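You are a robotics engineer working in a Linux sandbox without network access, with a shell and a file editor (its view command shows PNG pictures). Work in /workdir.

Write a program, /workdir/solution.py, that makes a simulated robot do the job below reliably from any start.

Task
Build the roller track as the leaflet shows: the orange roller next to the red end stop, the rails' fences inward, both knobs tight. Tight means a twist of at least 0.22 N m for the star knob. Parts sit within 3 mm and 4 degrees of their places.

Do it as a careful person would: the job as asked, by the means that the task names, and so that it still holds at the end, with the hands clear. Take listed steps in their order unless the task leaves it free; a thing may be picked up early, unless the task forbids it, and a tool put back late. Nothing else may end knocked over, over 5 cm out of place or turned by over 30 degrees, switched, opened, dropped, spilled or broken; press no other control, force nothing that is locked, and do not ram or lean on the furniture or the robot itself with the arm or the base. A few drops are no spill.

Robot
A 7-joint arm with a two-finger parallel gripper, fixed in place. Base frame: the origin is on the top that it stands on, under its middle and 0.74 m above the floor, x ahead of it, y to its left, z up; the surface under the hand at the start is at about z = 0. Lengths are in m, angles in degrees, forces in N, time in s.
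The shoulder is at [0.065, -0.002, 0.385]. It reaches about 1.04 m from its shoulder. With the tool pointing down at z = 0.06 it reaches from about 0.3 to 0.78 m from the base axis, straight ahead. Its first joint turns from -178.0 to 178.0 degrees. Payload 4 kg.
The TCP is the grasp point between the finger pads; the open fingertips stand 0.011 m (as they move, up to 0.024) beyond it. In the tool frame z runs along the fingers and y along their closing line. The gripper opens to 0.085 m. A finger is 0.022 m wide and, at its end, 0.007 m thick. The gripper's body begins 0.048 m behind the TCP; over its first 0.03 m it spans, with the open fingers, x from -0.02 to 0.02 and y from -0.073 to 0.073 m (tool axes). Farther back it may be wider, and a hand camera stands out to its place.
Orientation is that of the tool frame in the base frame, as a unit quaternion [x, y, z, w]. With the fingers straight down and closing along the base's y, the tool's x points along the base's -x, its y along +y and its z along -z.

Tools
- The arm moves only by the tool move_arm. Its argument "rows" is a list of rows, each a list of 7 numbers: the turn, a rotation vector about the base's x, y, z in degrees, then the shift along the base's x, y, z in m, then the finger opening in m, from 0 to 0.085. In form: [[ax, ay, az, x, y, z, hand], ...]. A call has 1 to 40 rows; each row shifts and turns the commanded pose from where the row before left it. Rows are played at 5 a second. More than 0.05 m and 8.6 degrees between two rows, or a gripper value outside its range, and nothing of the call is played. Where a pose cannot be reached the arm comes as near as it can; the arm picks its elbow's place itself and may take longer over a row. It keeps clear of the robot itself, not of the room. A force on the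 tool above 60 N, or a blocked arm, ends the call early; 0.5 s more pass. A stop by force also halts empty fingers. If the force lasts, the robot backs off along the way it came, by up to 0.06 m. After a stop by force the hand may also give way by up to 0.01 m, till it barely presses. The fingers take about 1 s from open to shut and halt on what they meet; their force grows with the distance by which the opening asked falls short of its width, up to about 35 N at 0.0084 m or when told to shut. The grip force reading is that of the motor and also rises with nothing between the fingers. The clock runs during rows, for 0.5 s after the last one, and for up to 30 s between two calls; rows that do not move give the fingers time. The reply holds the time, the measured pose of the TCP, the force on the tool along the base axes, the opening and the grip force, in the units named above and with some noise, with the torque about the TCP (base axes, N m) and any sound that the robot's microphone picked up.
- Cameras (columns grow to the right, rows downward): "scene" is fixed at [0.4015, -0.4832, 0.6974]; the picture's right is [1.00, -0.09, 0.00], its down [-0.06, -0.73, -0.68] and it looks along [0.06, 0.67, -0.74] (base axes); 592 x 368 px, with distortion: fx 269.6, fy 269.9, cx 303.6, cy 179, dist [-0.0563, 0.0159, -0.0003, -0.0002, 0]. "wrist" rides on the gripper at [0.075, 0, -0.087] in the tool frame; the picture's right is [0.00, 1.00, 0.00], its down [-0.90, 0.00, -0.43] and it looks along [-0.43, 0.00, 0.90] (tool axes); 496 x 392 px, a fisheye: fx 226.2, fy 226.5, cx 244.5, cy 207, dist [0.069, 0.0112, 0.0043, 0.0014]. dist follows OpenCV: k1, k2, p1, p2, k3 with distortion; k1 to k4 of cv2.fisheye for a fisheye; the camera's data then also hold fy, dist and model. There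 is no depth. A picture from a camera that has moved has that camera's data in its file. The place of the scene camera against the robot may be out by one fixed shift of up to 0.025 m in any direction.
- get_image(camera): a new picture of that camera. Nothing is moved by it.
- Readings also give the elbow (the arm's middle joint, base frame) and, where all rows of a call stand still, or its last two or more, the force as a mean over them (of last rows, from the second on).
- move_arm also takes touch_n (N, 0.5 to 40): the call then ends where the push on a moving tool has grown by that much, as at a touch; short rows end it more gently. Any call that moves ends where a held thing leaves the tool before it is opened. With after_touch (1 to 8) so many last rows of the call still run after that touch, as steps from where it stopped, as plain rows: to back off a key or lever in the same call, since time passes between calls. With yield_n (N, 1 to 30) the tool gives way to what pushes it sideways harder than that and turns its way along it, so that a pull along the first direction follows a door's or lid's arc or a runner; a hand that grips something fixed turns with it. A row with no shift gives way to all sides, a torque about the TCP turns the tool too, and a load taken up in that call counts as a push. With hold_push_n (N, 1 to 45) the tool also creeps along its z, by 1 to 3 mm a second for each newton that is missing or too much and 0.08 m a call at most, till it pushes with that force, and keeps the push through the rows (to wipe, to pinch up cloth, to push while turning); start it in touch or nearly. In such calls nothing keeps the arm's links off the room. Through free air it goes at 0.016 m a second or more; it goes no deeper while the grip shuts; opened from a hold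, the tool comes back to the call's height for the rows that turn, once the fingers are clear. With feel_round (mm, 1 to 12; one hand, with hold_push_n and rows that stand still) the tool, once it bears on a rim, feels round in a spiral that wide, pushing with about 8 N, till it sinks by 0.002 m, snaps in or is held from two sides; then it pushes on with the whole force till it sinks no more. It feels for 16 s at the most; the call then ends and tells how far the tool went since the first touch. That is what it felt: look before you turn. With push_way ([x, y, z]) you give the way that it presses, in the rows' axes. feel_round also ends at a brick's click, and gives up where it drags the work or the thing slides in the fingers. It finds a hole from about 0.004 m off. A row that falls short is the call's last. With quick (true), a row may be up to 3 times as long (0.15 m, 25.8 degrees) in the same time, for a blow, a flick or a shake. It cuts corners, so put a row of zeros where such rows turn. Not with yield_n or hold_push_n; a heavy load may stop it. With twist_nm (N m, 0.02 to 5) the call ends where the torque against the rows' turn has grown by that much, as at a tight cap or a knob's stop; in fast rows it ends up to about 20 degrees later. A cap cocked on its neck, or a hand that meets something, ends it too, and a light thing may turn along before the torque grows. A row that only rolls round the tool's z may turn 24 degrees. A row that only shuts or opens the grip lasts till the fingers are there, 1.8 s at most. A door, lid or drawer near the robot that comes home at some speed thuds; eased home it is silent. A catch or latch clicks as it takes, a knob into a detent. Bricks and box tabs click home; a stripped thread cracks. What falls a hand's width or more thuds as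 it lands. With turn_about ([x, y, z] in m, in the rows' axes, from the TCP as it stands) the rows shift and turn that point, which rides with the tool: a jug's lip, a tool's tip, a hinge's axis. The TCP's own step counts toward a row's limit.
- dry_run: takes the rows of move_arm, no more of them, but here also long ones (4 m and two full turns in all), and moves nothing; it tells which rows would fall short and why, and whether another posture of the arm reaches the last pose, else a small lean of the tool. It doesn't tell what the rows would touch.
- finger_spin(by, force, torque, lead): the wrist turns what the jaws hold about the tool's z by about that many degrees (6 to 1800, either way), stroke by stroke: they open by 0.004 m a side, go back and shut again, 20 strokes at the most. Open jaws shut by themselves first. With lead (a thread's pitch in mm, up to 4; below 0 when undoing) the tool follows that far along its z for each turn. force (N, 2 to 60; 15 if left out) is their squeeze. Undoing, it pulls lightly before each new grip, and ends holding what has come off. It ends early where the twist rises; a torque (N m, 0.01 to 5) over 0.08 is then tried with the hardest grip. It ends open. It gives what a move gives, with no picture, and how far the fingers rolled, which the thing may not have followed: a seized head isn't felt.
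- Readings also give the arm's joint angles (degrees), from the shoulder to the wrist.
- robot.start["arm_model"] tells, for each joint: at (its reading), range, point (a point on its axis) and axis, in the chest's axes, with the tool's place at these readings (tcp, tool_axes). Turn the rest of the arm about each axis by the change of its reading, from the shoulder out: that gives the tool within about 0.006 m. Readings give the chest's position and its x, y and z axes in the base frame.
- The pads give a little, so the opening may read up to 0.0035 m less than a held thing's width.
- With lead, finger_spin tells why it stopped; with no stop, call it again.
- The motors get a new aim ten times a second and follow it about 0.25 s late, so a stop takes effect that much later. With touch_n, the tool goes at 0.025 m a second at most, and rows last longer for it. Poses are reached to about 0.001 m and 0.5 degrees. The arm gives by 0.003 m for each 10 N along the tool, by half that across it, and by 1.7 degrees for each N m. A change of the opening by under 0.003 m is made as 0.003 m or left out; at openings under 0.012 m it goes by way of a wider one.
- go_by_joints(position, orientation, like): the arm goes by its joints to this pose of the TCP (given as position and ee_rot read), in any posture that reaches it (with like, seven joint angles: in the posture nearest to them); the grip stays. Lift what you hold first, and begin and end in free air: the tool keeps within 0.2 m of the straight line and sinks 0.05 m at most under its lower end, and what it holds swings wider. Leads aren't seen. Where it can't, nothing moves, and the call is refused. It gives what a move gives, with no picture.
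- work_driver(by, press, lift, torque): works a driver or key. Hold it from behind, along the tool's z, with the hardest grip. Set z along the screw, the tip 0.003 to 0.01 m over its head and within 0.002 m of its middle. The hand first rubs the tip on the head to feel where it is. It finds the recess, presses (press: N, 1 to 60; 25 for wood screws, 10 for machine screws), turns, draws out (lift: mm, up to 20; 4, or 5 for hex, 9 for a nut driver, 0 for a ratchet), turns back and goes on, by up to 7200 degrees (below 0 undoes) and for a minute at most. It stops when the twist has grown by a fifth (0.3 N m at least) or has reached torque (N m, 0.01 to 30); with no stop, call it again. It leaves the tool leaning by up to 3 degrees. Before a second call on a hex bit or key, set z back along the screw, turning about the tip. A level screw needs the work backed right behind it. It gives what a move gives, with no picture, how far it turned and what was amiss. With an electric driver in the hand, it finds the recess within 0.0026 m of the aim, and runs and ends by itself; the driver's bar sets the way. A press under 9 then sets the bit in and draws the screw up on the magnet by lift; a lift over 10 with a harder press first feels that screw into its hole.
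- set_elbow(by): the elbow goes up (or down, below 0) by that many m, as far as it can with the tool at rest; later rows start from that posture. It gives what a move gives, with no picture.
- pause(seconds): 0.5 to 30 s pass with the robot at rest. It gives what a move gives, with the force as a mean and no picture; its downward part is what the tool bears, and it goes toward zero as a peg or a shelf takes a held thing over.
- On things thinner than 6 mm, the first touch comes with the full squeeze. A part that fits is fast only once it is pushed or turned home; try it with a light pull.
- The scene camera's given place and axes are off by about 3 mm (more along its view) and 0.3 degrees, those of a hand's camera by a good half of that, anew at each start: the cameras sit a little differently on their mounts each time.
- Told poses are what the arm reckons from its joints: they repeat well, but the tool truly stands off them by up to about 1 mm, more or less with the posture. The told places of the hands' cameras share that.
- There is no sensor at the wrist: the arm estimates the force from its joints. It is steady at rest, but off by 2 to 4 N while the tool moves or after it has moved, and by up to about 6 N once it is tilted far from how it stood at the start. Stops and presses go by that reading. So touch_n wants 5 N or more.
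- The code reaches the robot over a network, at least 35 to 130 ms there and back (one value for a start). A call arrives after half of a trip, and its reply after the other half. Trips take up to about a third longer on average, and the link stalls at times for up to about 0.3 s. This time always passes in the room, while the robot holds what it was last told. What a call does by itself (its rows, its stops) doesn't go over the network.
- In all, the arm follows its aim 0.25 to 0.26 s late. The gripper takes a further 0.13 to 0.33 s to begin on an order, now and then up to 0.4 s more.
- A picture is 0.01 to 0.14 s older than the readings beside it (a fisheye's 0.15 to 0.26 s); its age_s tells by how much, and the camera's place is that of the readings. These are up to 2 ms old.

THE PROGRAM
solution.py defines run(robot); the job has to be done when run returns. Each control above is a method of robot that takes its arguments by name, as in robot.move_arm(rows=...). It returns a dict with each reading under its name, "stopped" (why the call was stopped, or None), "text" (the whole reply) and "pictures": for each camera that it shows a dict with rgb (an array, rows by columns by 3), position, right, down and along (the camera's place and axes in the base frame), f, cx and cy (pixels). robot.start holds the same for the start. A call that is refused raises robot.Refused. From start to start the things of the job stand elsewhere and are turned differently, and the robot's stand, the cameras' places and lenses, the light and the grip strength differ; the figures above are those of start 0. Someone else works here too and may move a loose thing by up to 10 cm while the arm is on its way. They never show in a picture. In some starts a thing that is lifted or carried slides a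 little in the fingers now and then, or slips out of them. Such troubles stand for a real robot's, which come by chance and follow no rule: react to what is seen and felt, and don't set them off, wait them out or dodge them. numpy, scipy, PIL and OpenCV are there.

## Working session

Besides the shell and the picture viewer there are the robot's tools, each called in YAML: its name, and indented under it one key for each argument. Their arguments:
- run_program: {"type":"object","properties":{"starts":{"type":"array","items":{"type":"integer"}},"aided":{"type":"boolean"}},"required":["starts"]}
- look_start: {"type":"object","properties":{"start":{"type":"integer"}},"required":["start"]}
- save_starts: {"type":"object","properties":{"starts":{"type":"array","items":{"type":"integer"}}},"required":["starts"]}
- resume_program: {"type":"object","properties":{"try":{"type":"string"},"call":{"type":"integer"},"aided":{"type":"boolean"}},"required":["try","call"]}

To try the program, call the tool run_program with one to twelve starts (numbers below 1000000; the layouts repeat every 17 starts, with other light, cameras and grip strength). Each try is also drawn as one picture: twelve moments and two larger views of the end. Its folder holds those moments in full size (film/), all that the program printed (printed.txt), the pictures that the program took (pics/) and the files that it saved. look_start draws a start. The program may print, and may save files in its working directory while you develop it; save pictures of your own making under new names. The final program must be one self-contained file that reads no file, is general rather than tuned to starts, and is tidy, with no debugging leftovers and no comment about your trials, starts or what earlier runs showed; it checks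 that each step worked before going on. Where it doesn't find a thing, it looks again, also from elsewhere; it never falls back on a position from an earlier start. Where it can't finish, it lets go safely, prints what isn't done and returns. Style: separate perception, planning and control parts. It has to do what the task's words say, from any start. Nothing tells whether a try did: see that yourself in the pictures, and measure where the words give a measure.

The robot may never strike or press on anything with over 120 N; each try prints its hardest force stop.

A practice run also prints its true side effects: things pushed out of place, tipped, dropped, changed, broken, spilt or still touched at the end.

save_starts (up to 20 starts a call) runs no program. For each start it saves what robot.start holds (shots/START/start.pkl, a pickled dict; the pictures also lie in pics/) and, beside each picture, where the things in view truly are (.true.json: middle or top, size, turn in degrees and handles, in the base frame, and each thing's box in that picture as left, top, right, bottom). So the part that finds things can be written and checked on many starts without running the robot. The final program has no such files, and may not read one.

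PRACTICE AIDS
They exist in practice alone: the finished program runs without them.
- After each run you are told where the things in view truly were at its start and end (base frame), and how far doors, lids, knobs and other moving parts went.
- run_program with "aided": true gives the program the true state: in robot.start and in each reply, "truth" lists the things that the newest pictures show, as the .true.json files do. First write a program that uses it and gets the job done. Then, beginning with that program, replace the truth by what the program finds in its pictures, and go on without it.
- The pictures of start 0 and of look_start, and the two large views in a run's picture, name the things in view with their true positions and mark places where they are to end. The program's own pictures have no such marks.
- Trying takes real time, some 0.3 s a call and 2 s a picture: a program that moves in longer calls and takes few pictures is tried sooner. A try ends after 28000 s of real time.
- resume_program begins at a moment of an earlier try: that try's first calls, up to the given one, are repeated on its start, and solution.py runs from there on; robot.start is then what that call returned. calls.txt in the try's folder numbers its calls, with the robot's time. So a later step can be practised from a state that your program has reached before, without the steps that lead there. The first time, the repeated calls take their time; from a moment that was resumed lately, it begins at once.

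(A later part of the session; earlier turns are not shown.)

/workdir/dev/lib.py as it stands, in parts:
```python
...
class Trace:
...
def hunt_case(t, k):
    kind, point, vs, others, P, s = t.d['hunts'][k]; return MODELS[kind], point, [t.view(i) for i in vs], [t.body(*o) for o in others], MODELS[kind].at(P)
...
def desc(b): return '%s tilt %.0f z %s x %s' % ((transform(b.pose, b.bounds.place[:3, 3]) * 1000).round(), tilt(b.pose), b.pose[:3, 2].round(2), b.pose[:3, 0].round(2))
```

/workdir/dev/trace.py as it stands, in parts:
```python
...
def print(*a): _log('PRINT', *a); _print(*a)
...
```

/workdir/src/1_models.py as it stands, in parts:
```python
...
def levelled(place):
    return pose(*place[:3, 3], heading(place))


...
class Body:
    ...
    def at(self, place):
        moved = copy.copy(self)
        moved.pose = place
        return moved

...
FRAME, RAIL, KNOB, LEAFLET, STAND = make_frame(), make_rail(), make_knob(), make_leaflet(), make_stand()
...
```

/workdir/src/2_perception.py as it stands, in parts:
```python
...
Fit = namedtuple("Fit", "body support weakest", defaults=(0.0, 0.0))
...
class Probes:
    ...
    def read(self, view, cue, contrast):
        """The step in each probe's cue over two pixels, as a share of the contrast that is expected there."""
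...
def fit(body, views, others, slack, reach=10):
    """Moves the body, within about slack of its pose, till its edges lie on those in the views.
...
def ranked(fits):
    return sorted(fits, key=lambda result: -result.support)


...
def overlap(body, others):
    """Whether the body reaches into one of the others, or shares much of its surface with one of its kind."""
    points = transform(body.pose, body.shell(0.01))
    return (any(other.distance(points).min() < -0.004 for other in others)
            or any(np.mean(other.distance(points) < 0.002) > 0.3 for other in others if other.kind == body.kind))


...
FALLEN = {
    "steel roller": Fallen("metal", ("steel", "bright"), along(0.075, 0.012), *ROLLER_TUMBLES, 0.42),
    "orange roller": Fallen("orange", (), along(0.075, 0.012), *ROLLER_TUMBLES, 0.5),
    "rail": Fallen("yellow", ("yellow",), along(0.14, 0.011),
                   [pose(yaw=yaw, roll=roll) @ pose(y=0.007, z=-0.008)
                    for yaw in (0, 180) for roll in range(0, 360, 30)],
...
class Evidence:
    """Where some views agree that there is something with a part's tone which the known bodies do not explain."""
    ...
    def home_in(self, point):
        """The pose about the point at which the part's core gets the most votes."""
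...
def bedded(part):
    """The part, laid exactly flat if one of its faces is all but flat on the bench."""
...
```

```bash
cd /workdir; cat src/4_control.py
```

```text
# ======================================================================================
# Control: the arm with its fingers and its camera, and the moves that seat the parts
# ======================================================================================

class Setback(Exception):
    """Something did not go as planned; the step may be tried again."""


def told_pose(state):
    result = pose(*state["position"])
    result[:3, :3] = Rotation.from_quat(state["ee_rot"]).as_matrix()
    return result


def leg(start, end):
    """The turn (a rotation vector) and the shift from one pose to another, in the base's axes."""
    return np.r_[Rotation.from_matrix(end[:3, :3] @ start[:3, :3].T).as_rotvec(degrees=True), end[:3, 3] - start[:3, 3]]


class Arm:
    """Moves the tool through poses and keeps track of what it holds."""

    ROW_SHIFT, ROW_TURN, QUICK_TURN, CALL_ROWS = 0.045, 8.4, 16.5, 40
    UNWINDING_HEIGHT = 0.38
    TOUCH = {"touch_n": 7.0}
    PRESS = {"hold_push_n": 7.0, "push_way": [0.0, 0.0, -1.0]}

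    def __init__(self, robot):
        self.robot, self.state = robot, robot.start
        self.mount, self.bias = None, np.eye(4)
        self.aim, self.asked = self.tool, WIDE_OPEN  # the pose and the opening that the arm was last told
        self.load, self.gripped = None, 0.0  # the held part, posed in the tool frame, and the width that is gripped

    @property
    def tool(self):
        return told_pose(self.state) @ self.bias

    @property
    def opening(self):
        return self.state["grip_width"]

    @property
    def carried(self):
        return self.load.at(self.tool @ self.load.pose)

    def call(self, name, **arguments):
        try:
            return getattr(self.robot, name)(**arguments)
        except self.robot.Refused as refusal:
            raise Setback(f"{name} was refused: {refusal}") from refusal

    def play(self, path, **guards):
        """Goes through the tool poses, and tells whether it was stopped early."""
        rows, longest_turn = [], self.QUICK_TURN if guards.get("quick") else self.ROW_TURN
        for step in map(leg, [self.aim] + path[:-1], path):
            count = int(max(np.linalg.norm(step[:3]) / longest_turn, np.linalg.norm(step[3:]) / self.ROW_SHIFT)) + 1
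            rows += [(step / count).tolist() + [self.asked]] * count
        for first in range(0, len(rows), self.CALL_ROWS):
            self.state = self.call("move_arm", rows=rows[first:first + self.CALL_ROWS], **guards)
            if self.state["stopped"]:
                break
        stopped = bool(self.state["stopped"])
        self.aim = self.tool if stopped or "hold_push_n" in guards else path[-1]
        self.check_load()
        return stopped

    def check_load(self):
        if self.load and self.opening < 0.6 * self.gripped:
            kind, self.load = self.load.kind, None
            raise Setback(f"the {kind} slipped out of the fingers")

    def rest(self, seconds=0.5):
        self.state = self.call("pause", seconds=seconds)
        self.check_load()

    def follow(self, path, **guards):
        """Goes through tool poses that lie in free air."""
        stopped, self.aim = self.play(path, **guards), self.tool
        if stopped:
            self.rest(1.0)
        if stopped or np.linalg.norm(self.tool[:3, 3] - path[-1][:3, 3]) > 0.012:
            raise Setback("the arm was held up on its way")

    def unwind(self):
        """High above the bench, brings the arm back to its plain posture: the elbow up and the forearm unturned."""
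        self.play([raised(self.tool, max(0, self.UNWINDING_HEIGHT - self.tool[2, 3]))])
        azimuth = np.clip(posture_of(self.tool)[0], -70, 70)
        plain = tool_in([azimuth, 0.36, self.UNWINDING_HEIGHT, 0, 0, 0])
        self.state = self.call("go_by_joints", position=plain[:3, 3].tolist(),
                               orientation=Rotation.from_matrix(plain[:3, :3]).as_quat().tolist(),
                               like=[float(azimuth), 15, 0, 100, 0, 65, 0])
        self.aim = self.tool

    def travel(self, goal, obstacles):
        if not self.load and max(abs(self.state["joint angles"][joint]) for joint in (2, 4)) > 95:
            with suppress(Setback):
                self.unwind()
        winding = self.state["joint angles"][6]
        route = plan_route(self.tool, goal, winding, max(self.opening, self.asked), self.load, obstacles)
        if route is None:
            raise Setback("no clear way was found")
        self.follow(route)

    def feel_to(self, goal):
        """Goes slowly toward the goal till it touches something, and tells how far short of it the tool is."""
        self.play([goal], **self.TOUCH)
        return np.linalg.norm(self.tool[:3, 3] - goal[:3, 3])

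    def set_opening(self, opening):
        self.load, self.asked = None, opening
        self.play([self.aim])

    def shoot(self):
        """A picture of the hand's camera, taken at rest, and the tool's pose as told beside it."""
        self.rest()
        return self.call("get_image", camera="wrist")["pictures"]["wrist"], told_pose(self.state)

    def look(self):
        picture, told = self.shoot()
        view = View(picture, self.opening, self.mount)
        self.bias, self.aim = inverse(told) @ view.tool, view.tool
        return view


def above(arm, goal):
    return arm.tool[2, 3] - goal[2, 3]


def lay_roller(arm, goal, _):
    """Lowers the axles into their slots, and tells whether they went in; on a slot's rim they stay 0.012 m too high."""
    arm.follow([raised(goal, 0.018)])
    arm.feel_to(raised(goal, -0.001))
    return above(arm, goal) < 0.009


def lay_rail(arm, goal, doubt):
    """Lowers the rail over its stud, felt for within doubt mm, onto its pins, and tells whether it lies flat."""
    arm.follow([raised(goal, 0.042), raised(goal, 0.032)])
    arm.follow([raised(goal, 0.021)])
    arm.feel_to(raised(goal, -0.001))
    if above(arm, goal) > 0.010:
        arm.play([arm.aim] * 3, feel_round=doubt, **arm.PRESS)
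    if 0.002 < above(arm, goal) < 0.010:
        stud = arm.carried.position
        arm.play([turned(arm.aim, stud, angle) for angle in (0, 0.8, 1.6, 0.8, 0, -0.8, -1.6, -0.8, 0)], **arm.PRESS)
    return above(arm, goal) < 0.0038


def start_knob(arm, goal, doubt):
    """Lowers the knob over its stud, felt for within doubt mm, and starts the thread, and tells whether it went on."""
    arm.follow([raised(goal, 0.019)])
    arm.feel_to(raised(goal, THREAD_LENGTH - 0.001))
    if above(arm, goal) > THREAD_LENGTH + 0.002:
        arm.play([arm.aim] * 3, feel_round=doubt, **arm.PRESS)
    if above(arm, goal) > THREAD_LENGTH + 0.002:
        return False
    arm.play([turned(arm.aim, arm.carried.position, angle) for angle in np.linspace(0, -FIRST_TURN, 9)], **arm.PRESS)
    return above(arm, goal) > 0.002


class Screwer:
    """Turns a knob down its stud stroke by stroke, and keeps track of the knob's axis, height and turn."""

    # Readings of the twist hold up to 0.3 N m of the wrist's own friction.
    ALERT_TWIST, PRISING_TWIST, TIGHT_TWIST = 0.6, 0.4, 0.85
    NUDGE, LAST_STRETCH = 5.0, 90.0

    def __init__(self, arm, strokes, knob, bottom):
        self.arm, self.strokes, self.bottom = arm, strokes, bottom
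        self.centre, self.yaw = knob.position.copy(), heading(knob.pose)
        self.yaw += self.way_back()
        self.to_go = (self.centre[2] - bottom) / THREAD_PITCH * 360
        self.twists = []

    def way_back(self):
        """The widest turn back after which the fingers meet the knob's flats again."""
        return (self.strokes.start + 8 - self.yaw) // 60 * 60

    def tool_at(self, yaw):
        return pose(*self.centre) @ knob_pinch(yaw, self.strokes.pitch)

    def arc(self, end):
        return [self.tool_at(yaw) for yaw in np.linspace(self.yaw, end, int(abs(end - self.yaw) / 16) + 2)[1:]]

    def recentre(self):
        """The shut fingers draw the hand onto the knob's axis along their closing line."""
        closing = self.arm.tool[:2, 1]
        self.centre[:2] += closing * (closing @ (self.arm.tool - self.tool_at(self.yaw))[:2, 3])

    def turn(self, end, **guards):
        """Turns the gripped knob to that yaw, and tells whether it got there."""
        stopped = self.arm.play(self.arc(end), **guards)
        middle = (self.yaw + end) / 2
        reached = middle + wrap(heading(self.arm.tool @ DOWN) - middle) if stopped else end
        self.to_go -= self.yaw - reached
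        self.centre[2], self.yaw = self.bottom + max(0, self.to_go) * THREAD_PITCH / 360, reached
        return not stopped

    def resists(self):
        """Turns on by a few small steps, and tells whether the knob resists as a tight one does.

        Its lobes prise the fingers apart only at about 0.4 N m; a strong grip gives way later still.
        """
        for _ in range(4):
            if self.yaw > self.strokes.end - self.NUDGE:
                self.turn(self.yaw - self.NUDGE)
                self.twists.append(self.arm.state["ft_torque"][2])
                prised = self.arm.opening > KNOB_WIDTH + 0.0009 and np.mean(self.twists[-2:]) > self.PRISING_TWIST
                if prised or np.mean(self.twists[-3:]) > self.TIGHT_TWIST:
                    return True
        return False

    def stroke(self):
        """Grips the knob and turns it as far as the arm can, and tells whether it got tight on the way."""
        self.arm.set_opening(0.0)
        if not KNOB_WIDTH - 0.003 < self.arm.opening < KNOB_WIDTH + 0.006:
            raise Setback("the fingers did not shut on the knob")
        self.recentre()
        self.twists = [0.0]
        while self.yaw > self.strokes.end + 1:
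            free_to = max(self.strokes.end, self.yaw - self.to_go + self.LAST_STRETCH)
            ran_freely = free_to < self.yaw - 1 and self.turn(free_to, quick=True, twist_nm=self.ALERT_TWIST)
            if not ran_freely and self.resists():
                return True
        self.recentre()
        return False

    def tighten(self):
        if self.arm.feel_to(self.tool_at(self.yaw)) > 0.003:
            raise Setback("the fingers met something on their way to the knob")
        while not self.stroke():
            if self.to_go < -540:
                raise Setback("the knob does not get tight")
            self.arm.set_opening(HANDLING["knob"].release)
            start = self.yaw + self.way_back()
            self.arm.follow(self.arc(start), quick=True)
            self.yaw = start
        if self.to_go > 540:
            raise Setback("the knob resists before it is down on its rail")
```

```bash
cd /workdir; cat src/5_job.py; cat dev/lib.py; cat dev/trace.py
```

```text
# ======================================================================================
# The job: what stands where, and the leaflet's steps
# ======================================================================================

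Seat = namedtuple("Seat", "kind name x y z yaw")
SIDES = ((-1, "right"), (1, "left"))
SEATS = ([Seat("steel roller", f"steel roller {i + 1}", x, 0, AXLE_HEIGHT, 90) for i, x in enumerate(SLOTS[:-1])]
         + [Seat("orange roller", "orange roller", SLOTS[-1], 0, AXLE_HEIGHT, 90)]
         + [Seat("rail", side + " rail", 0, sign * STUD_LINE, BEAM_TOP, 90 - 90 * sign) for sign, side in SIDES]
         + [Seat("knob", side + " knob", 0, sign * STUD_LINE, BEAM_TOP + RAIL_PLATE, 0) for sign, side in SIDES])

# The wrist's azimuths and radius for each round of looking over the bench; a later round is for what is still missing.
SURVEYS = (((75, 35, -5, -45, -85), 0.30), ((-65, -25, 15, 55, 95), 0.42), ((100, 50, 0, -50, -100), 0.34))
SURVEY_HEIGHT, SURVEY_PITCH = 0.32, -15


class Bench:
    """What is known to stand where."""

    def __init__(self):
        self.frame, self.leaflet = None, None
        self.loose = []
        self.fitted = {}  # for each filled seat, its part's pose in the frame's axes
        self.tight = set()
        self.vacated = []  # the sites on the bench from which rails and knobs were taken
        self.racks = []  # the pieces of the rack from which rollers were taken
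        self.doubted = []  # the points at which a close look did not bear out a part
        self.stale = True  # whether things may have moved since the bench was last looked over

    def seated(self, seat):
        return MODELS[seat.kind].at(self.frame.pose @ self.fitted[seat])

    def record(self, seat, place):
        self.fitted[seat] = inverse(self.frame.pose) @ place

    def track(self):
        return make_track([MODELS[seat.kind].at(place) for seat, place in self.fitted.items()])

    def surroundings(self):
        return [STAND] + ([self.leaflet] if self.leaflet else []) + self.racks + self.loose

    def bodies(self, but=None):
        track = [self.frame] + [self.seated(seat) for seat in self.fitted if seat != but] if self.frame else []
        return [body for body in self.surroundings() + track if body is not but]

    def free_seats(self, kind):
        return [seat for seat in SEATS if seat.kind == kind and seat not in self.fitted]

    def untight(self):
        return [seat for seat in self.fitted if seat.kind == "knob" and seat not in self.tight]

    def parts(self, kind):
        return [part for part in self.loose if part.kind == kind]

    def lacks(self, kind):
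        return len(self.free_seats(kind)) - len(self.parts(kind))

    def target(self, seat):
        """Where the seat's part is to be. A knob is set on so that its first turn passes the outward direction."""
        place = self.frame.pose @ pose(seat.x, seat.y, seat.z, seat.yaw)
        return pose(*place[:3, 3], outward(place[:3, 3]) + FIRST_TURN / 2) if seat.kind == "knob" else place

    def find_frame(self, mosaic):
        """Finds the frame anew, wherever it stands."""
        found = search(mosaic, self.track(), 1, [STAND])
        if found:
            self.frame = FRAME.at(levelled(found[0].pose))
        elif self.frame and not self.locate_frame(clearest(mosaic.views, self.frame, [])[0]):
            self.frame = None

    def take_stock(self, mosaic):
        """Finds the leaflet and the loose parts anew."""
        self.loose = []
        self.leaflet = next(iter(search(mosaic, LEAFLET, 1, self.bodies(but=self.leaflet))), self.leaflet)
        for kind in ("orange roller", "rail", "knob", "steel roller"):
            if self.lacks(kind):
                self.loose += search(mosaic, MODELS[kind], self.lacks(kind), self.bodies())

    def withdraw(self, part):
        """Takes note that a loose part is gone from its place."""
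        if part.kind in RIGHTING and part not in self.fallen(part.kind):
            self.vacated.append(part.position[:2])
        elif "roller" in part.kind and abs(part.position[2] - ROLLER_RADIUS - RACK_TOP) < 0.002:
            self.racks.append(RACK.at(part.pose))
        self.loose.remove(part)

    def fallen(self, kind):
        """The parts of that kind that do not stand or lie flat on the bench, the uppermost first."""
        parts = [part for part in self.parts(kind)
                 if tilt(part.pose) > 3 or part.middle[2] - part.bounds.half[2] > 0.004]
        return sorted(parts, key=lambda part: -part.middle[2])

    def suspects(self, kind, views, cleared):
        """The points at which to look closely for a part of that kind: first those of parts that are in doubt."""
        doubted, self.doubted = self.doubted, []
        for part in self.parts(kind):
            if any(np.linalg.norm(part.middle - point) < 0.02 for point in doubted):
                self.loose.remove(part)
                yield part.middle
        if self.lacks(kind):
            yield from Evidence(views, kind, self.bodies()).suspects(4, self.frame.position, cleared)

    def locate_frame(self, view, others=()):
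        """Fits the frame, with what is on it, to the view, and tells whether it was seen."""
        guess = self.track().at(raised(self.frame.pose, -self.frame.position[2]))
        found = fit(guess, [view], self.surroundings() + list(others), LOOKS["frame"].settled)
        seen = found.support > LOOKS["frame"].least_known
        if seen:
            self.frame = FRAME.at(levelled(found.body.pose))
        return seen

    def confirm(self, part, view):
        """The loose part as the view shows it."""
        least = LOOKS[part.kind].least_known * (LENIENCY if part in self.fallen(part.kind) else 1)
        self.loose.remove(part)
        found = refit([part], [view], self.bodies(), reach=14)
        if found.support < least or found.weakest < PINNED_SUPPORT:
            self.doubted.append(part.middle)
            raise Setback(f"the {part.kind} is not where it was seen")
        self.loose.append(found.body)
        return found.body

    def inspect(self, seat, place, view):
        """Whether the view shows a part at about that place, sitting in the seat."""
        part = MODELS[seat.kind].at(place)
        self.locate_frame(view, [part])
        found = fit(part, [view], self.bodies(), LOOKS[seat.kind].settled)
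        ends = np.outer([-0.8, 0.8], [part.bounds.half[0], 0, 0])
        miss = transform(found.body.pose, ends) - transform(self.target(seat), ends)
        return found.support > SEATED_SUPPORT and np.abs(miss[:, :2]).max() < 0.004 and miss[:, 2].max() < 0.005

    def inspect_stud(self, seat, views):
        """Takes note of whether the views show a knob on the seat's stud, and of how it is turned."""
        height = self.fitted.pop(seat, pose(z=seat.z + THREAD_LENGTH))[2, 3]
        self.locate_frame(clearest(views, self.frame, [])[0], [KNOB.at(self.target(seat))])
        guesses = [KNOB.at(self.frame.pose @ pose(seat.x, seat.y, height) @ lie) for lie in LOOKS["knob"].lies]
        found = best_of(fit(guess, views, self.bodies(), LOOKS["knob"].settled) for guess in guesses)
        if found.support > SEATED_SUPPORT:
            self.record(seat, pose(*found.body.position[:2], guesses[0].position[2], heading(found.body.pose)))


class Job:
    """Carries out the leaflet's steps, and checks each before going on."""

    TRIES = 9

    def __init__(self, robot):
        self.arm, self.bench = Arm(robot), Bench()
        self.origin = None  # the tool pose from which the held part was lifted
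        self.surveys = 0

    def survey(self, kind):
        """Looks over the bench, from ever more places, till the frame, the leaflet and all of that kind are found."""
        arm, bench, shots, cleared = self.arm, self.bench, [], []
        arm.asked, aside = WIDE_OPEN, wrap(15 * self.surveys, 40)
        self.surveys += 1
        for azimuths, radius in SURVEYS:
            here = posture_of(arm.tool)[0]
            for azimuth in azimuths[::1 if abs(azimuths[0] - here) < abs(azimuths[-1] - here) else -1]:
                arm.travel(tool_in([azimuth + aside, radius, SURVEY_HEIGHT, 0, SURVEY_PITCH, 0]), bench.bodies())
                shots.append(arm.shoot())
            arm.mount = arm.mount or calibrate(shots)
            mosaic = Mosaic([View(picture, WIDE_OPEN, arm.mount) for picture, _ in shots])
            bench.find_frame(mosaic)
            if bench.frame and kind == "knob":
                self.examine_studs()
            bench.take_stock(mosaic)
            if bench.frame:
                cleared += self.hunt(kind, mosaic.views, cleared)
            if bench.frame and bench.leaflet and not bench.lacks(kind):
                break
        if not bench.frame:
            raise Setback("the frame was not found")
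        bench.stale = False

    def look_round(self, point):
        """Views of the point from as many sides as the arm gets to."""
        views = []
        for tool in vantages(point, self.bench.bodies()):
            with suppress(Setback):
                self.arm.travel(tool, self.bench.bodies())
                views.append(self.arm.look())
        return views

    def examine_studs(self):
        """Looks closely at each stud that has no tight knob yet."""
        for seat in self.undone():
            views = self.look_round(raised(self.bench.target(seat), KNOB_TOP)[:3, 3])
            if views:
                self.bench.inspect_stud(seat, views)

    def hunt(self, kind, views, cleared):
        """Examines what may be a fallen part of that kind till none is missing; returns the points that held none."""
        bench, least, empty, unsure = self.bench, FALLEN[kind].least, [], []
        for point in bench.suspects(kind, views, cleared):
            closer = self.look_round(point)
            found = identify(MODELS[kind], point, closer, bench.bodies()) if len(closer) > 1 else Fit(None)
            if found.support > least:
                bench.loose.append(found.body)
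            else:
                empty.append(point)
                unsure.append(found)
            if not bench.lacks(kind):
                break
        for found in ranked(unsure):
            if bench.lacks(kind) and found.support > LENIENCY * least and not overlap(found.body, bench.bodies()):
                bench.loose.append(found.body)
        return empty

    def plan(self, kind):
        """The transfer to make next. A part that can't go straight to a seat is first laid on the bench anew.

        A fallen part comes first, since it may lie in the way of the others.
        """
        bench, fallen = self.bench, self.bench.fallen(kind)
        targets = {seat: bench.target(seat) for seat in bench.free_seats(kind)}
        for parts in [[part] for part in fallen] + [[part for part in bench.parts(kind) if part not in fallen]]:
            transfer = plan_next([part for part in parts if tilt(part.pose) < 30], targets, bench.bodies())
            for part in parts if kind in RIGHTING else ():
                transfer = transfer or plan_righting(part, bench.vacated, bench.bodies(but=part))
            if transfer:
                return transfer
        return None

    def approach(self, kind):
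        """Goes over the part that is to be moved next, and returns a transfer that suits it as seen from there."""
        arm, bench = self.arm, self.bench
        if not bench.parts(kind):
            raise Setback(f"no {kind} was found")
        for _ in range(3):
            transfer = self.plan(kind)
            if transfer is None:
                break
            arm.asked = transfer.hold.ready
            arm.travel(backed(transfer.part.pose @ transfer.grasp, APPROACH), bench.bodies())
            part = bench.confirm(transfer.part, arm.look())
            if accessible(part.pose @ transfer.grasp, (transfer.hold.width, arm.asked), bench.bodies(but=part), gap=0):
                return transfer._replace(part=part)
        raise Setback(f"the hand can't get at the {kind}")

    def take(self, transfer):
        arm, bench, part = self.arm, self.bench, transfer.part
        width, held = transfer.hold.width, inverse(transfer.hold.tools[0])
        arm.follow([backed(part.pose @ transfer.grasp, 0.035)])
        part = bench.confirm(part, arm.look())
        if arm.feel_to(part.pose @ transfer.grasp) > 0.003:
            raise Setback(f"the fingers met something on their way to the {part.kind}")
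        arm.set_opening(0.0)
        if abs(arm.opening - width) > min(0.003, width / 2):
            raise Setback(f"the fingers did not shut on the {part.kind}")
        bench.withdraw(part)
        # The pads centre and square the part; the rest of the tool's miss stays in the grip.
        miss = offset(arm.tool, part.pose @ transfer.grasp) * [1, 0, 1, 0, 1, 0]
        arm.load, arm.gripped = part.at(nudged(np.eye(4), miss) @ held), width
        lift = way_out(arm.tool, arm.opening, arm.load, bench.bodies())
        self.origin = raised(lift[-1], -LIFT)
        arm.follow(lift)

    def aim(self, transfer):
        """Sees how the part sits in the fingers and where its seat is, and returns the tool pose that joins them."""
        arm, bench, seat = self.arm, self.bench, transfer.seat

        def tool_for(place):
            return place @ transfer.put @ inverse(arm.load.pose @ transfer.hold.tools[0])

        lookout = tool_for(bench.target(seat) @ pose(*HANDLING[seat.kind].lookout))
        arm.travel(with_room(lookout, arm.opening, arm.load, bench.bodies()), bench.bodies())
        view = arm.look()
        found = fit_held(arm.carried, view, bench.bodies())
        if found.support < HELD_SUPPORT:
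            raise Setback(f"the {seat.kind} does not sit in the fingers as it should")
        arm.load = arm.load.at(inverse(view.tool) @ found.body.pose)
        if not bench.locate_frame(view, [arm.carried]):
            raise Setback("the frame is not where it was seen")
        return tool_for(bench.target(seat))

    def put(self, transfer):
        """Lowers the held part into its seat, and returns where it then is."""
        arm, seat = self.arm, transfer.seat
        for doubt in (3, 5, 7):
            goal = self.aim(transfer)
            if {"rail": lay_rail, "knob": start_knob}.get(seat.kind, lay_roller)(arm, goal, doubt):
                return arm.carried.pose @ transfer.hold.tools[0] @ inverse(transfer.put)
            arm.follow([raised(goal, 0.03)])
        raise Setback(f"the {seat.name} does not go into its seat")

    def set_down(self, transfer):
        """Lays a fallen part on the bench, to be found anew as it settles."""
        arm, bench = self.arm, self.bench
        arm.travel(raised(transfer.put, 0.03), bench.bodies())
        arm.feel_to(raised(transfer.put, -0.001))
        bench.loose.append(arm.carried)
        bench.stale = True
        self.release(transfer.part.kind)

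    def release(self, kind):
        self.arm.set_opening(HANDLING[kind].release)
< truncated lines 300-318 >
...t(seat))

    def tighten(self, seat):
        arm, bench = self.arm, self.bench
        home = bench.target(seat)[:3, 3]
        strokes = plan_strokes(home, bench.bodies(but=seat))
        if strokes is None:
            raise Setback(f"the hand can't turn the {seat.name}")
        screwer = Screwer(arm, strokes, bench.seated(seat), home[2])
        arm.asked = HANDLING["knob"].release
        arm.travel(backed(screwer.tool_at(screwer.yaw), 0.04), bench.bodies())
        try:
            screwer.tighten()
        finally:
            bench.record(seat, pose(*screwer.centre, screwer.yaw))
        bench.tight.add(seat)
        self.release("knob")

    def let_go(self):
        """Puts a held part down where it was lifted, and draws the open hand away."""
        arm = self.arm
        with suppress(Setback):
            if arm.load:
                arm.travel(raised(self.origin, LIFT), self.bench.bodies())
        with suppress(Setback):
            if arm.load:
                arm.feel_to(raised(arm.tool, -above(arm, self.origin) - 0.002))
        with suppress(Setback):
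            if arm.asked == 0:
                arm.set_opening(min(WIDE_OPEN, arm.opening + 0.014))
            arm.play([raised(arm.tool, np.clip(0.2 - arm.tool[2, 3], 0, 0.07))])

    def undone(self):
        """The seats that still need work, in the leaflet's order."""
        return [seat for seat in SEATS if seat not in self.bench.fitted or seat in self.bench.untight()]

    def advance(self):
        """Does the next step, or looks over the bench where that has to come first."""
        bench, kind = self.bench, self.undone()[0].kind
        if bench.stale or bench.lacks(kind) and not bench.untight():
            self.survey(kind)
        if bench.untight():
            self.tighten(bench.untight()[0])
        elif self.undone()[0].kind == kind:
            transfer = self.approach(kind)
            self.take(transfer)
            (self.fit_next if transfer.seat else self.set_down)(transfer)

    def build(self):
        tries = Counter()
        while self.undone() and tries[len(self.undone())] < self.TRIES:
            tries[len(self.undone())] += 1
            try:
                self.advance()
            except Setback as setback:
                print("Setback:", setback)
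                self.bench.stale = True
                self.let_go()


def run(robot):
    job = Job(robot)
    try:
        job.build()
    finally:
        job.let_go()
        left = [seat.name + (" not tight" if seat in job.bench.fitted else " not fitted") for seat in job.undone()]
        print("Not done: " + ", ".join(left) if left else "The roller track is built.")
import glob, pickle, json, sys, time
for _f in sorted(glob.glob('/workdir/src/[1-9]*.py')): exec(compile(open(_f).read(), _f, 'exec'))
np.set_printoptions(precision=2, suppress=True, linewidth=200)
def tool_of(r):
    T = np.eye(4); T[:3,:3] = Rotation.from_quat(r['ee_rot']).as_matrix(); T[:3,3] = r['position']; return T
M0 = np.eye(4); M0[:3,3] = .07506, 0, -.08727; M0[:3,:3] = Rotation.from_euler('ZYX', [90, 0, -25.48], degrees=True).as_matrix()
def mkview(l, r, err=np.zeros(3)):
    v = View(r['pictures']['wrist'], l['grip_width'], Mount(M0, np.asarray(err))); v.rgb = r['pictures']['wrist']['rgb']; return v
def oldlog(run, err=np.zeros(3)):
    return {n: mkview(l, r, err) for n, l, r in pickle.load(open(run + '/log.pkl', 'rb')) if 'wrist' in r['pictures']}
def shot(i, err=np.zeros(3)):
    d = pickle.load(open(f'/workdir/shots/{i}/start.pkl', 'rb')); return mkview(d, d, err)
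def draw(view, bodies, others=(), sc=2, hand=False, im=None):
    if im is None: im = cv2.resize(view.rgb, None, fx=sc, fy=sc, interpolation=cv2.INTER_CUBIC)
    for b in bodies:
        p = Probes(view, b, [o for o in list(bodies) + list(others) if o is not b], 2.0)
        if not len(p.pixels): continue
        m, f = p.peaks()
        for uv, mm, ff in zip(p.pixels, m, f):
            c = (0, 255, 0) if ff and abs(mm) < 0.8 else (255, 0, 255) if ff else (255, 0, 0)
            cv2.circle(im, tuple(np.rint(((uv + .5) * sc - .5) * 16).astype(int).tolist()), 14, c, -1, cv2.LINE_AA, 4)
    if hand:
        X, Y = np.meshgrid(np.arange(496.), np.arange(392.)); d, m = cast([view.hand], view.eye, view.rays(np.stack([X, Y], -1).reshape(-1, 2)))
        mk = cv2.resize(np.isfinite(d).reshape(392, 496).astype(np.uint8), None, fx=sc, fy=sc, interpolation=cv2.INTER_NEAREST)
        im[cv2.morphologyEx(mk, cv2.MORPH_GRADIENT, np.ones((2, 2))) > 0] = (0, 255, 255)
    return im
def sheet(name, ims, cols):
    ims = list(ims)
    while len(ims) % cols: ims.append(ims[0] * 0)
    cv2.imwrite(name, np.vstack([np.hstack(ims[r:r + cols]) for r in range(0, len(ims), cols)])[..., ::-1])
def mm(o): return np.r_[o[:3] * 1000, o[3:]]
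def refine_dims(make, dims, items, free, sigma=0.002, rounds=3, bias=True):
    """items: list of (view, pose, others, slack, extra) ; jointly fits dims and per-item poses"""
    dims = dict(dims); items = [list(i) for i in items]; cur = [i[1] for i in items]
    for _ in range(rounds):
        n = len(free); N = n + 6 * len(items); A = np.zeros((N, N)); b = np.zeros(N)
        for k, (v, T0, others, slack, extra) in enumerate(items):
            body = make(*extra, dims).at(cur[k]); p = Probes(v, body, others, 2.5)
            if len(p.index) < 5: continue
            m, f = p.peaks(); J = np.zeros((len(m), N)); J[:, n + 6 * k:n + 6 * k + 6] = p.levers
            for j, key in enumerate(free):
                d2 = dict(dims); d2[key] += 1e-6; loc = make(*extra, d2).at(cur[k]).edges(v.eye)[0]
                if len(loc) != len(body.edges(v.eye)[0]): continue
                J[:, j] = ((v.project(transform(cur[k], loc[p.index]))[0] - p.pixels) * p.across).sum(1) / 1e-6
            w = f / (1 + (m / 0.7) ** 2); A += (J.T * w) @ J; b += (J.T * w) @ m
            s = slice(n + 6 * k, n + 6 * k + 6); A[s, s] += np.diag(np.array(slack, float) ** -2); b[s] -= offset(T0, cur[k]) / np.array(slack, float) ** 2
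        A[:n, :n] += np.eye(n) / sigma ** 2; A += np.eye(N) * 1e-6
        x = np.linalg.solve(A, b)
        for j, key in enumerate(free): dims[key] += x[j]
        cur = [nudged(c, x[n + 6 * k:n + 6 * k + 6]) for k, c in enumerate(cur)]
    sd = np.sqrt(np.diag(np.linalg.inv(A)))[:n]
    print(' '.join(f'{k}={dims[k]*1000:.2f}({s*1000:.2f})' for k, s in zip(free, sd)))
    return dims, cur
def truth(i):
    T={}
    for j in range(i%17,57,17):
        for f in glob.glob(f'/workdir/shots/{j}/pics/*.true.json'):
            for t in json.load(open(f))['things']:
                k={'track frame':'frame','guide rail':'rail','star knob':'knob','brake roller':'orange roller'}.get(t['name'],t['name'])
                c=np.array(t['centre'][:2]); y=t['yaw']
                if k=='leaflet': y+=90; c=c-0.092*np.array([np.cos(np.radians(y)),np.sin(np.radians(y))])
                if 'roller' in k: y+=90
                if not any(np.hypot(*(c-o[:2]))<.01 for o in T.get(k,[])): T.setdefault(k,[]).append(np.r_[c,y])
    return T
def surveylog(run):
    L=pickle.load(open(run+'/log.pkl','rb')); m=calibrate([(r['pictures']['wrist'],tool_of(l)) for n,l,r in L]); V=[]
    for n,l,r in L: v=View(r['pictures']['wrist'],l['grip_width'],m); v.rgb=r['pictures']['wrist']['rgb']; V.append(v)
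    return V,m
class Trace:
    def __init__(s, run):
        s.d = pickle.load(open(sorted(glob.glob(f'/workdir/runs/{run}*/trace.pkl'),key=len)[0], 'rb')); s.fits = s.d['fits']; s.cache = {}
    def view(s, n):
        if n not in s.cache:
            p, o, m, _ = s.d['views'][n]; v = View(p, o, Mount(*m)); v.rgb = p['rgb']; s.cache[n] = v
        return s.cache[n]
    def body(s, kind, P): return {**MODELS, 'stand': STAND, 'rack': RACK}[kind].at(P)
    def case(s, k):
        n, kind, guess, res, others, slack, reach, sup, who = s.fits[k]
        return s.view(n), s.body(kind, guess), s.body(kind, res), [s.body(*o) for o in others], slack, reach
    def pic(s, k, sc=2, body=None):
        v, g, r, o, _, _ = s.case(k); im = draw(v, [body or r], o, sc)
        cv2.putText(im, f'fit{k} {s.fits[k][1]} {s.fits[k][7]:.2f}', (5, 22), 0, .7, (255, 255, 255), 2); return im
def oldframepic(t,k,sc=2):
    v,g,r,o,_,_=t.case(k); rails=[pose(0,s*STUD_LINE,BEAM_TOP,90-90*s) for s in (-1,1)]
    return t.pic(k,sc,joined(FRAME,RAIL,rails).at(r.pose))
def full_track(nrail=2, nroll=5, knobs=0):
    S=SEATS[:nroll]+SEATS[5:5+nrail]+SEATS[7:7+knobs]
    return make_track([MODELS[s.kind].at(pose(s.x,s.y,s.z,s.yaw)) for s in S])
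def picviews(run, after=8):
    """groups of survey views of a run, from its pics folder"""
    groups=[[]]
    for k,f in enumerate(sorted(glob.glob(f'/workdir/runs/{run}/pics/*_wrist.png'))):
        j=json.load(open(f[:-3]+'json'))
        if j['position'][2]>.38 and k>0: j['rgb']=cv2.imread(f)[...,::-1].copy(); groups[-1].append(j)
        elif groups[-1]: groups.append([])
    m=calibrate([(p,camera_pose(p)@inverse(M0)) for p in groups[0][:5]]); out=[]
    for g in groups:
        V=[View(p,WIDE_OPEN,m) for p in g]
        for v,p in zip(V,g): v.rgb=p['rgb']
        if V: out.append(V)
    return out
def bench_with(n):
    b=Bench()
    for s in SEATS[:n]: b.fitted[s]=pose(s.x,s.y,s.z,s.yaw)
    return b
def hunt_case(t, k):
    kind, point, vs, others, P, s = t.d['hunts'][k]; return MODELS[kind], point, [t.view(i) for i in vs], [t.body(*o) for o in others], MODELS[kind].at(P)
def crop(v, body, others, w=60, sc=3):
    uv=v.project(transform(body.pose,body.bounds.place[:3,3])[None])[0][0]; x,y=np.clip(uv.astype(int)-w,0,v.size-2*w)
    return draw(v,[body],others,sc)[y*sc:(y+2*w)*sc,x*sc:(x+2*w)*sc]
def desc(b): return '%s tilt %.0f z %s x %s' % ((transform(b.pose, b.bounds.place[:3, 3]) * 1000).round(), tilt(b.pose), b.pose[:3, 2].round(2), b.pose[:3, 0].round(2))


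# ---- development trace (not part of the final file) ----
import pickle, sys, time, traceback
_T = {'lines': [], 'views': [], 'fits': [], 'truth': [], 'n': 0, 'state': None}
np.set_printoptions(precision=2, suppress=True, linewidth=220)
def _log(*a): _T['lines'].append(' '.join(str(x) for x in a))
def _mm(o): return np.r_[o[:3] * 1000, o[3:]]
class _Robot:
    def __init__(s, r): s.r = r; s.start = r.start; s.Refused = r.Refused
    def __getattr__(s, name):
        def call(**k):
            out = getattr(s.r, name)(**k); _T['n'] += 1
            if out.get('truth'): _T['truth'].append((_T['n'], out['truth']))
            if 'position' in out:
                _T['state'] = out; who = [f.name for f in traceback.extract_stack()[-7:-1] if f.name not in ('play', '_pl', 'call', 'advance', 'run', 'build', 'fit_next')]
                extra = [l for l in out['text'].split('\n') if l.split(':')[0] not in ('time', 'position', 'ee_rot', 'force', 'mean force', 'ft_torque', 'grip_width', 'grip_force', 'joint angles', 'elbow', 'chest position', 'chest axes', "joints allow a turn about the tool's z of")]
                p = posture_of(told_pose(out))
                _log(f"#{_T['n']} {out['time']:.1f} {'.'.join(who)} {len(k.get('rows', []))}", [x for x in k if x not in ('rows', 'seconds', 'push_way') and k[x]] or '', out['position'], 'y%.1f p%.1f r%.1f' % (wrap(p[0] + p[3]), p[4], p[5]), 'F', out['force'], 'T', out['ft_torque'], 'g', out['grip_width'], out['grip_force'], 'J', [int(j) for j in out['joint angles']], *[e.replace('the force on the tool changed by as much as was asked', 'touch').split('; the commanded')[0] for e in extra])
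            return out
        return call
_View_init = View.__init__
def _vi(self, picture, opening, mount):
    _View_init(self, picture, opening, mount); self.number = len(_T['views']); _T['views'].append((picture, opening, tuple(mount), _T['n']))
View.__init__ = _vi
_fit = fit
def fit(body, views, others, slack, reach=10):
    r = _fit(body, views, others, slack, reach); who = [f.name for f in traceback.extract_stack()[-6:-1]]
    if 'identify' in who: _T.setdefault('idf', []).append(r)
    elif body.kind != 'fingers':
        _T['fits'].append((views[0].number, body.kind, body.pose, r.body.pose, [(o.kind, o.pose) for o in others], list(slack), reach, r.support, who))
        if 'search' not in who: _log(f"    fit{len(_T['fits']) - 1} v{views[0].number} {who[-2]}.{who[-1]} {body.kind} s{r.support:.2f} w{r.weakest:.2f} moved", _mm(offset(body.pose, r.body.pose)), 'at', np.round(r.body.position * 1000, 1), round(heading(r.body.pose), 1))
    return r
_play = Arm.play
def _pl(self, path, **g):
    r = _play(self, path, **g)
    _T['lines'][-1] += ' miss ' + str(np.round(np.r_[leg(path[-1], self.tool)[3:] * 1000, leg(path[-1], self.tool)[:3]], 1)); return r
Arm.play = _pl
_stock = Bench.take_stock
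def _ts(self, views):
    t = time.process_time(); _stock(self, views); _log('    stock %.1fs' % (time.process_time() - t), [(b.kind, *np.round(b.position, 3).tolist(), round(heading(b.pose))) for b in self.bodies()[1:]], 'lacks', {k: self.lacks(k) for k in HANDLING if self.lacks(k)})
Bench.take_stock = _ts
def _desc(b): return '%s tilt %.0f z %s x %s' % ((transform(b.pose, b.bounds.place[:3, 3]) * 1000).round(), tilt(b.pose), b.pose[:3, 2].round(2), b.pose[:3, 0].round(2))
_identify = identify
def identify(model, point, views, others):
    t = time.process_time(); _T['idf'] = []; r = _identify(model, point, views, others); f = best_of(_T['idf'][-4:])
    _T.setdefault('hunts', []).append((model.kind, point, [v.number for v in views], [(o.kind, o.pose) for o in others], f.body.pose, f.support))
    _log('    HUNT%d' % (len(_T['hunts']) - 1), model.kind, (point * 1000).round(), len(views), 'views %.0fs s%.2f w%.2f' % (time.process_time() - t, f.support, f.weakest), _desc(f.body), 'OK' if r.support > FALLEN[model.kind].least else 'no %.2f' % r.support); return r
_hunt = Job.hunt
def _hu(self, kind, views, cleared):
    _T.setdefault('surveys', []).append((kind, [v.number for v in views], [(o.kind, o.pose) for o in self.bench.bodies()], _T['n'], len(_T.get('hunts', [])))); return _hunt(self, kind, views, cleared)
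Job.hunt = _hu
_right = plan_righting
def plan_righting(part, sites, obstacles):
    t = time.process_time(); r = _right(part, sites, obstacles)
    _log('    RIGHT %.0fs' % (time.process_time() - t), _desc(part), *([] if r is None else ['take', posture_of(part.pose @ r.grasp), 'put', posture_of(r.put), 'w', r.hold.width, r.hold.cost, '->', _desc(part.at(r.put @ inverse(r.grasp)))])); return r
_unwind = Arm.unwind
def _uw(self): _log('    UNWIND'); _unwind(self)
Arm.unwind = _uw
_print = print
def print(*a): _log('PRINT', *a); _print(*a)
_run = run
def run(robot):
    t = time.time()
    try: _run(_Robot(robot))
    except Exception: _log(traceback.format_exc()); raise
    finally:
        _log('real time', time.time() - t, 'cpu', time.process_time())
        open('trace.txt', 'w').write('\n'.join(_T['lines']) + '\n'); pickle.dump({k: _T.get(k, []) for k in ('views', 'fits', 'truth', 'hunts', 'surveys')}, open('trace.pkl', 'wb'))
```

```bash
cd /workdir; cp -r src old/src_032; sed -n 295,322p src/5_job.py; ls runs | tr '\n' ' '; cat > dev/h9.py <<'E'
exec(open('/workdir/dev/lib.py').read())
def identify2(model, point, views, others):
    fallen, place = FALLEN[model.kind], Evidence(views, model.kind, others).home_in(point)
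    guesses = [model.at((levelled(place) if model is KNOB else place) @ tumble) for tumble in fallen.tumbles]
    for kept, reach in ((10, 8), (4, 6), (1, 4)):
        fits = ranked(fit(guess, views, others, fallen.slack, reach) for guess in guesses)
        fits = list(itertools.islice((each for each in fits if not overlap(each.body, others)), kept))
        guesses = [result.body for result in fits]
    return fits[0]._replace(body=bedded(guesses[0])) if fits else Fit(None)
t=Trace('032_start17')
for k in [0,6,12,22,23,28,32,35,47,52,56,59,65]:
    m,p,V,O,old=hunt_case(t,k)
    t0=time.time(); r=identify2(m,p,V,O)
    print(k,len(V),(p*1000).round(),'old %.2f'%t.d['hunts'][k][5],desc(old),'| new %.2f'%r.support, desc(r.body) if r.body else None,'%.0fs'%(time.time()-t0),flush=True)
E
timeout 560 python3 dev/h9.py
```

```text
        bench.stale = True
        self.release(transfer.part.kind)

    def release(self, kind):
        self.arm.set_opening(HANDLING[kind].release)
        self.arm.follow([backed(self.arm.tool, 0.04)])

    def check_seated(self, seat, place):
        self.arm.asked = WIDE_OPEN
        for distance in (0.015, 0.025, 0.02):
            self.arm.follow([backed(self.arm.tool, distance)])
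            if self.bench.inspect(seat, place, self.arm.look()):
                return
        raise Setback(f"the {seat.name} is not to be seen in its seat")

    def fit_next(self, transfer):
        place, seat, kind = self.put(transfer), transfer.seat, transfer.part.kind
        self.release(kind)
        if kind == "knob":
            height = self.bench.target(seat)[2, 3] + THREAD_LENGTH - THREAD_PITCH * FIRST_TURN / 360
            self.bench.record(seat, pose(*place[:2, 3], height, heading(place)))
        else:
            self.check_seated(seat, place)
            self.bench.record(seat, self.bench.target(seat))

    def tighten(self, seat):
        arm, bench = self.arm, self.bench
        home = bench.target(seat)[:3, 3]
002_start0 003_start0 004_start0 005_start0 006_start0 009_start0 009_start1 009_start11 009_start12 009_start13 009_start14 009_start15 009_start4 009_start6 010_start18 010_start21 010_start22 010_start23 010_start25 010_start28 010_start29 010_start30 010_start31 010_start32 010_start33 010_start34 011_start0 012_start0 013_start0 013_start5 014_start0 014_start15 014_start4 014_start5 015_start103 015_start104 015_start105 015_start108 015_start109 015_start110 015_start111 015_start112 015_start113 015_start114 015_start115 015_start116 016_start208 016_start216 017_start204 017_start205 017_start206 017_start207 017_start209 017_start210 017_start211 017_start212 017_start213 017_start214 017_start215 017_start225 018_start0 018_start1 018_start10 018_start15 018_start2 018_start3 018_start4 018_start5 018_start6 018_start7 018_start8 018_start9 019_start217 019_start218 019_start219 019_start220 019_start221 019_start222 019_start223 019_start224 019_start226 019_start227 019_start229 019_start242 020_start0 020_start1 020_start2 020_start3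 020_start6 020_start9 021_start0 021_start1 021_start10 021_start15 021_start3 021_start4 021_start5 021_start8 022_start0 022_start1 022_start11 022_start12 022_start13 022_start15 022_start16 022_start2 022_start4 022_start5 022_start6 022_start7 023_start243 023_start244 023_start245 023_start246 023_start247 023_start248 023_start249 023_start250 023_start251 023_start252 023_start253 023_start254 024_start0 024_start11 024_start12 024_start14 024_start15 024_start4 024_start5 024_start6 025_start15 025_start4 025_start5 025_start6 026_start255 026_start256 026_start257 026_start258 026_start259 026_start260 026_start261 026_start262 026_start263 026_start264 026_start265 026_start266 027_start257 028_start257 029_start17 029_start18 029_start19 029_start20 029_start24 029_start25 029_start26 029_start27 029_start29 029_start30 029_start31 029_start33 030_start33 031_start33 032_start17 0 4 [287. 182.  52.] old 0.40 [284. 193.  33.] tilt 45 z [-0.   -0.71  0.7 ] x [ 0.14 -0.7  -0.7 ] | new 0.25 [280. 183.  58.] tilt 80 z [0.98 0.09 0.17] x [ 0.05  0.71 -0.7 ] 17s
6 4 [288. 185.  53.] old 0.27 [284. 194.  37.] tilt 43 z [ 0.22 -0.64  0.73] x [ 0.71 -0.41 -0.57] | new 0.29 [280. 181.  56.] tilt 80 z [0.98 0.06 0.17] x [ 0.1   0.59 -0.8 ] 19s
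12 4 [285. 186.  55.] old 0.39 [284. 193.  32.] tilt 43 z [ 0.02 -0.68  0.73] x [ 0.14 -0.72 -0.68] | new 0.28 [287. 180.  38.] tilt 10 z [-0.05  0.16  0.99] x [-0.99  0.11 -0.07] 17s
22 4 [287. 186.  52.] old 0.41 [284. 193.  32.] tilt 45 z [ 0.01 -0.7   0.71] x [ 0.12 -0.7  -0.7 ] | new 0.29 [279. 182.  55.] tilt 80 z [0.98 0.03 0.18] x [ 0.13  0.58 -0.8 ] 16s
23 4 [288. 184.  53.] old 0.37 [284. 193.  33.] tilt 45 z [ 0.   -0.71  0.71] x [ 0.16 -0.7  -0.7 ] | new 0.00 None 17s
28 4 [286. 184.  49.] old 0.44 [284. 192.  32.] tilt 42 z [ 0.06 -0.67  0.74] x [ 0.13 -0.73 -0.67] | new 0.22 [279. 179.  57.] tilt 78 z [0.9  0.38 0.21] x [-0.08  0.61 -0.79] 17s
32 4 [286. 184.  48.] old 0.28 [284. 195.  36.] tilt 42 z [ 0.19 -0.65  0.74] x [ 0.73 -0.41 -0.55] | new 0.28 [287. 181.  37.] tilt 6 z [-0.03  0.11  0.99] x [-1.    0.09 -0.04] 18s
35 4 [289. 188.  62.] old 0.31 [283. 192.  31.] tilt 32 z [ 0.21 -0.49  0.85] x [ 0.8  -0.41 -0.43] | new 0.31 [289. 182.  45.] tilt 7 z [-0.11  0.04  0.99] x [-0.99 -0.   -0.11] 17s
47 4 [286. 187.  49.] old 0.30 [284. 194.  36.] tilt 42 z [ 0.18 -0.65  0.74] x [ 0.75 -0.39 -0.53] | new 0.24 [288. 183.  42.] tilt 7 z [-0.12 -0.01  0.99] x [-0.99  0.08 -0.12] 17s
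52 4 [288. 187.  52.] old 0.42 [284. 193.  32.] tilt 42 z [ 0.03 -0.67  0.74] x [ 0.15 -0.73 -0.67] | new 0.26 [293. 184.  48.] tilt 45 z [-0.71  0.04  0.71] x [-0.71 -0.01 -0.71] 18s
56 4 [285. 185.  48.] old 0.36 [285. 193.  33.] tilt 44 z [-0.   -0.7   0.72] x [ 0.15 -0.71 -0.69] | new 0.30 [280. 181.  57.] tilt 80 z [0.98 0.08 0.17] x [ 0.1   0.55 -0.83] 18s
59 4 [289. 186.  54.] old 0.38 [283. 192.  32.] tilt 38 z [ 0.05 -0.61  0.79] x [ 0.16 -0.78 -0.61] | new 0.26 [287. 181.  38.] tilt 7 z [-0.03  0.11  0.99] x [-0.99  0.1  -0.04] 18s
65 4 [287. 185.  51.] old 0.50 [284. 174.  51.] tilt 130 z [ 0.    0.76 -0.65] x [-0.79 -0.39 -0.46] | new 0.28 [288. 182.  42.] tilt 6 z [-0.1   0.05  0.99] x [ 0.99 -0.05  0.1 ] 18s
```

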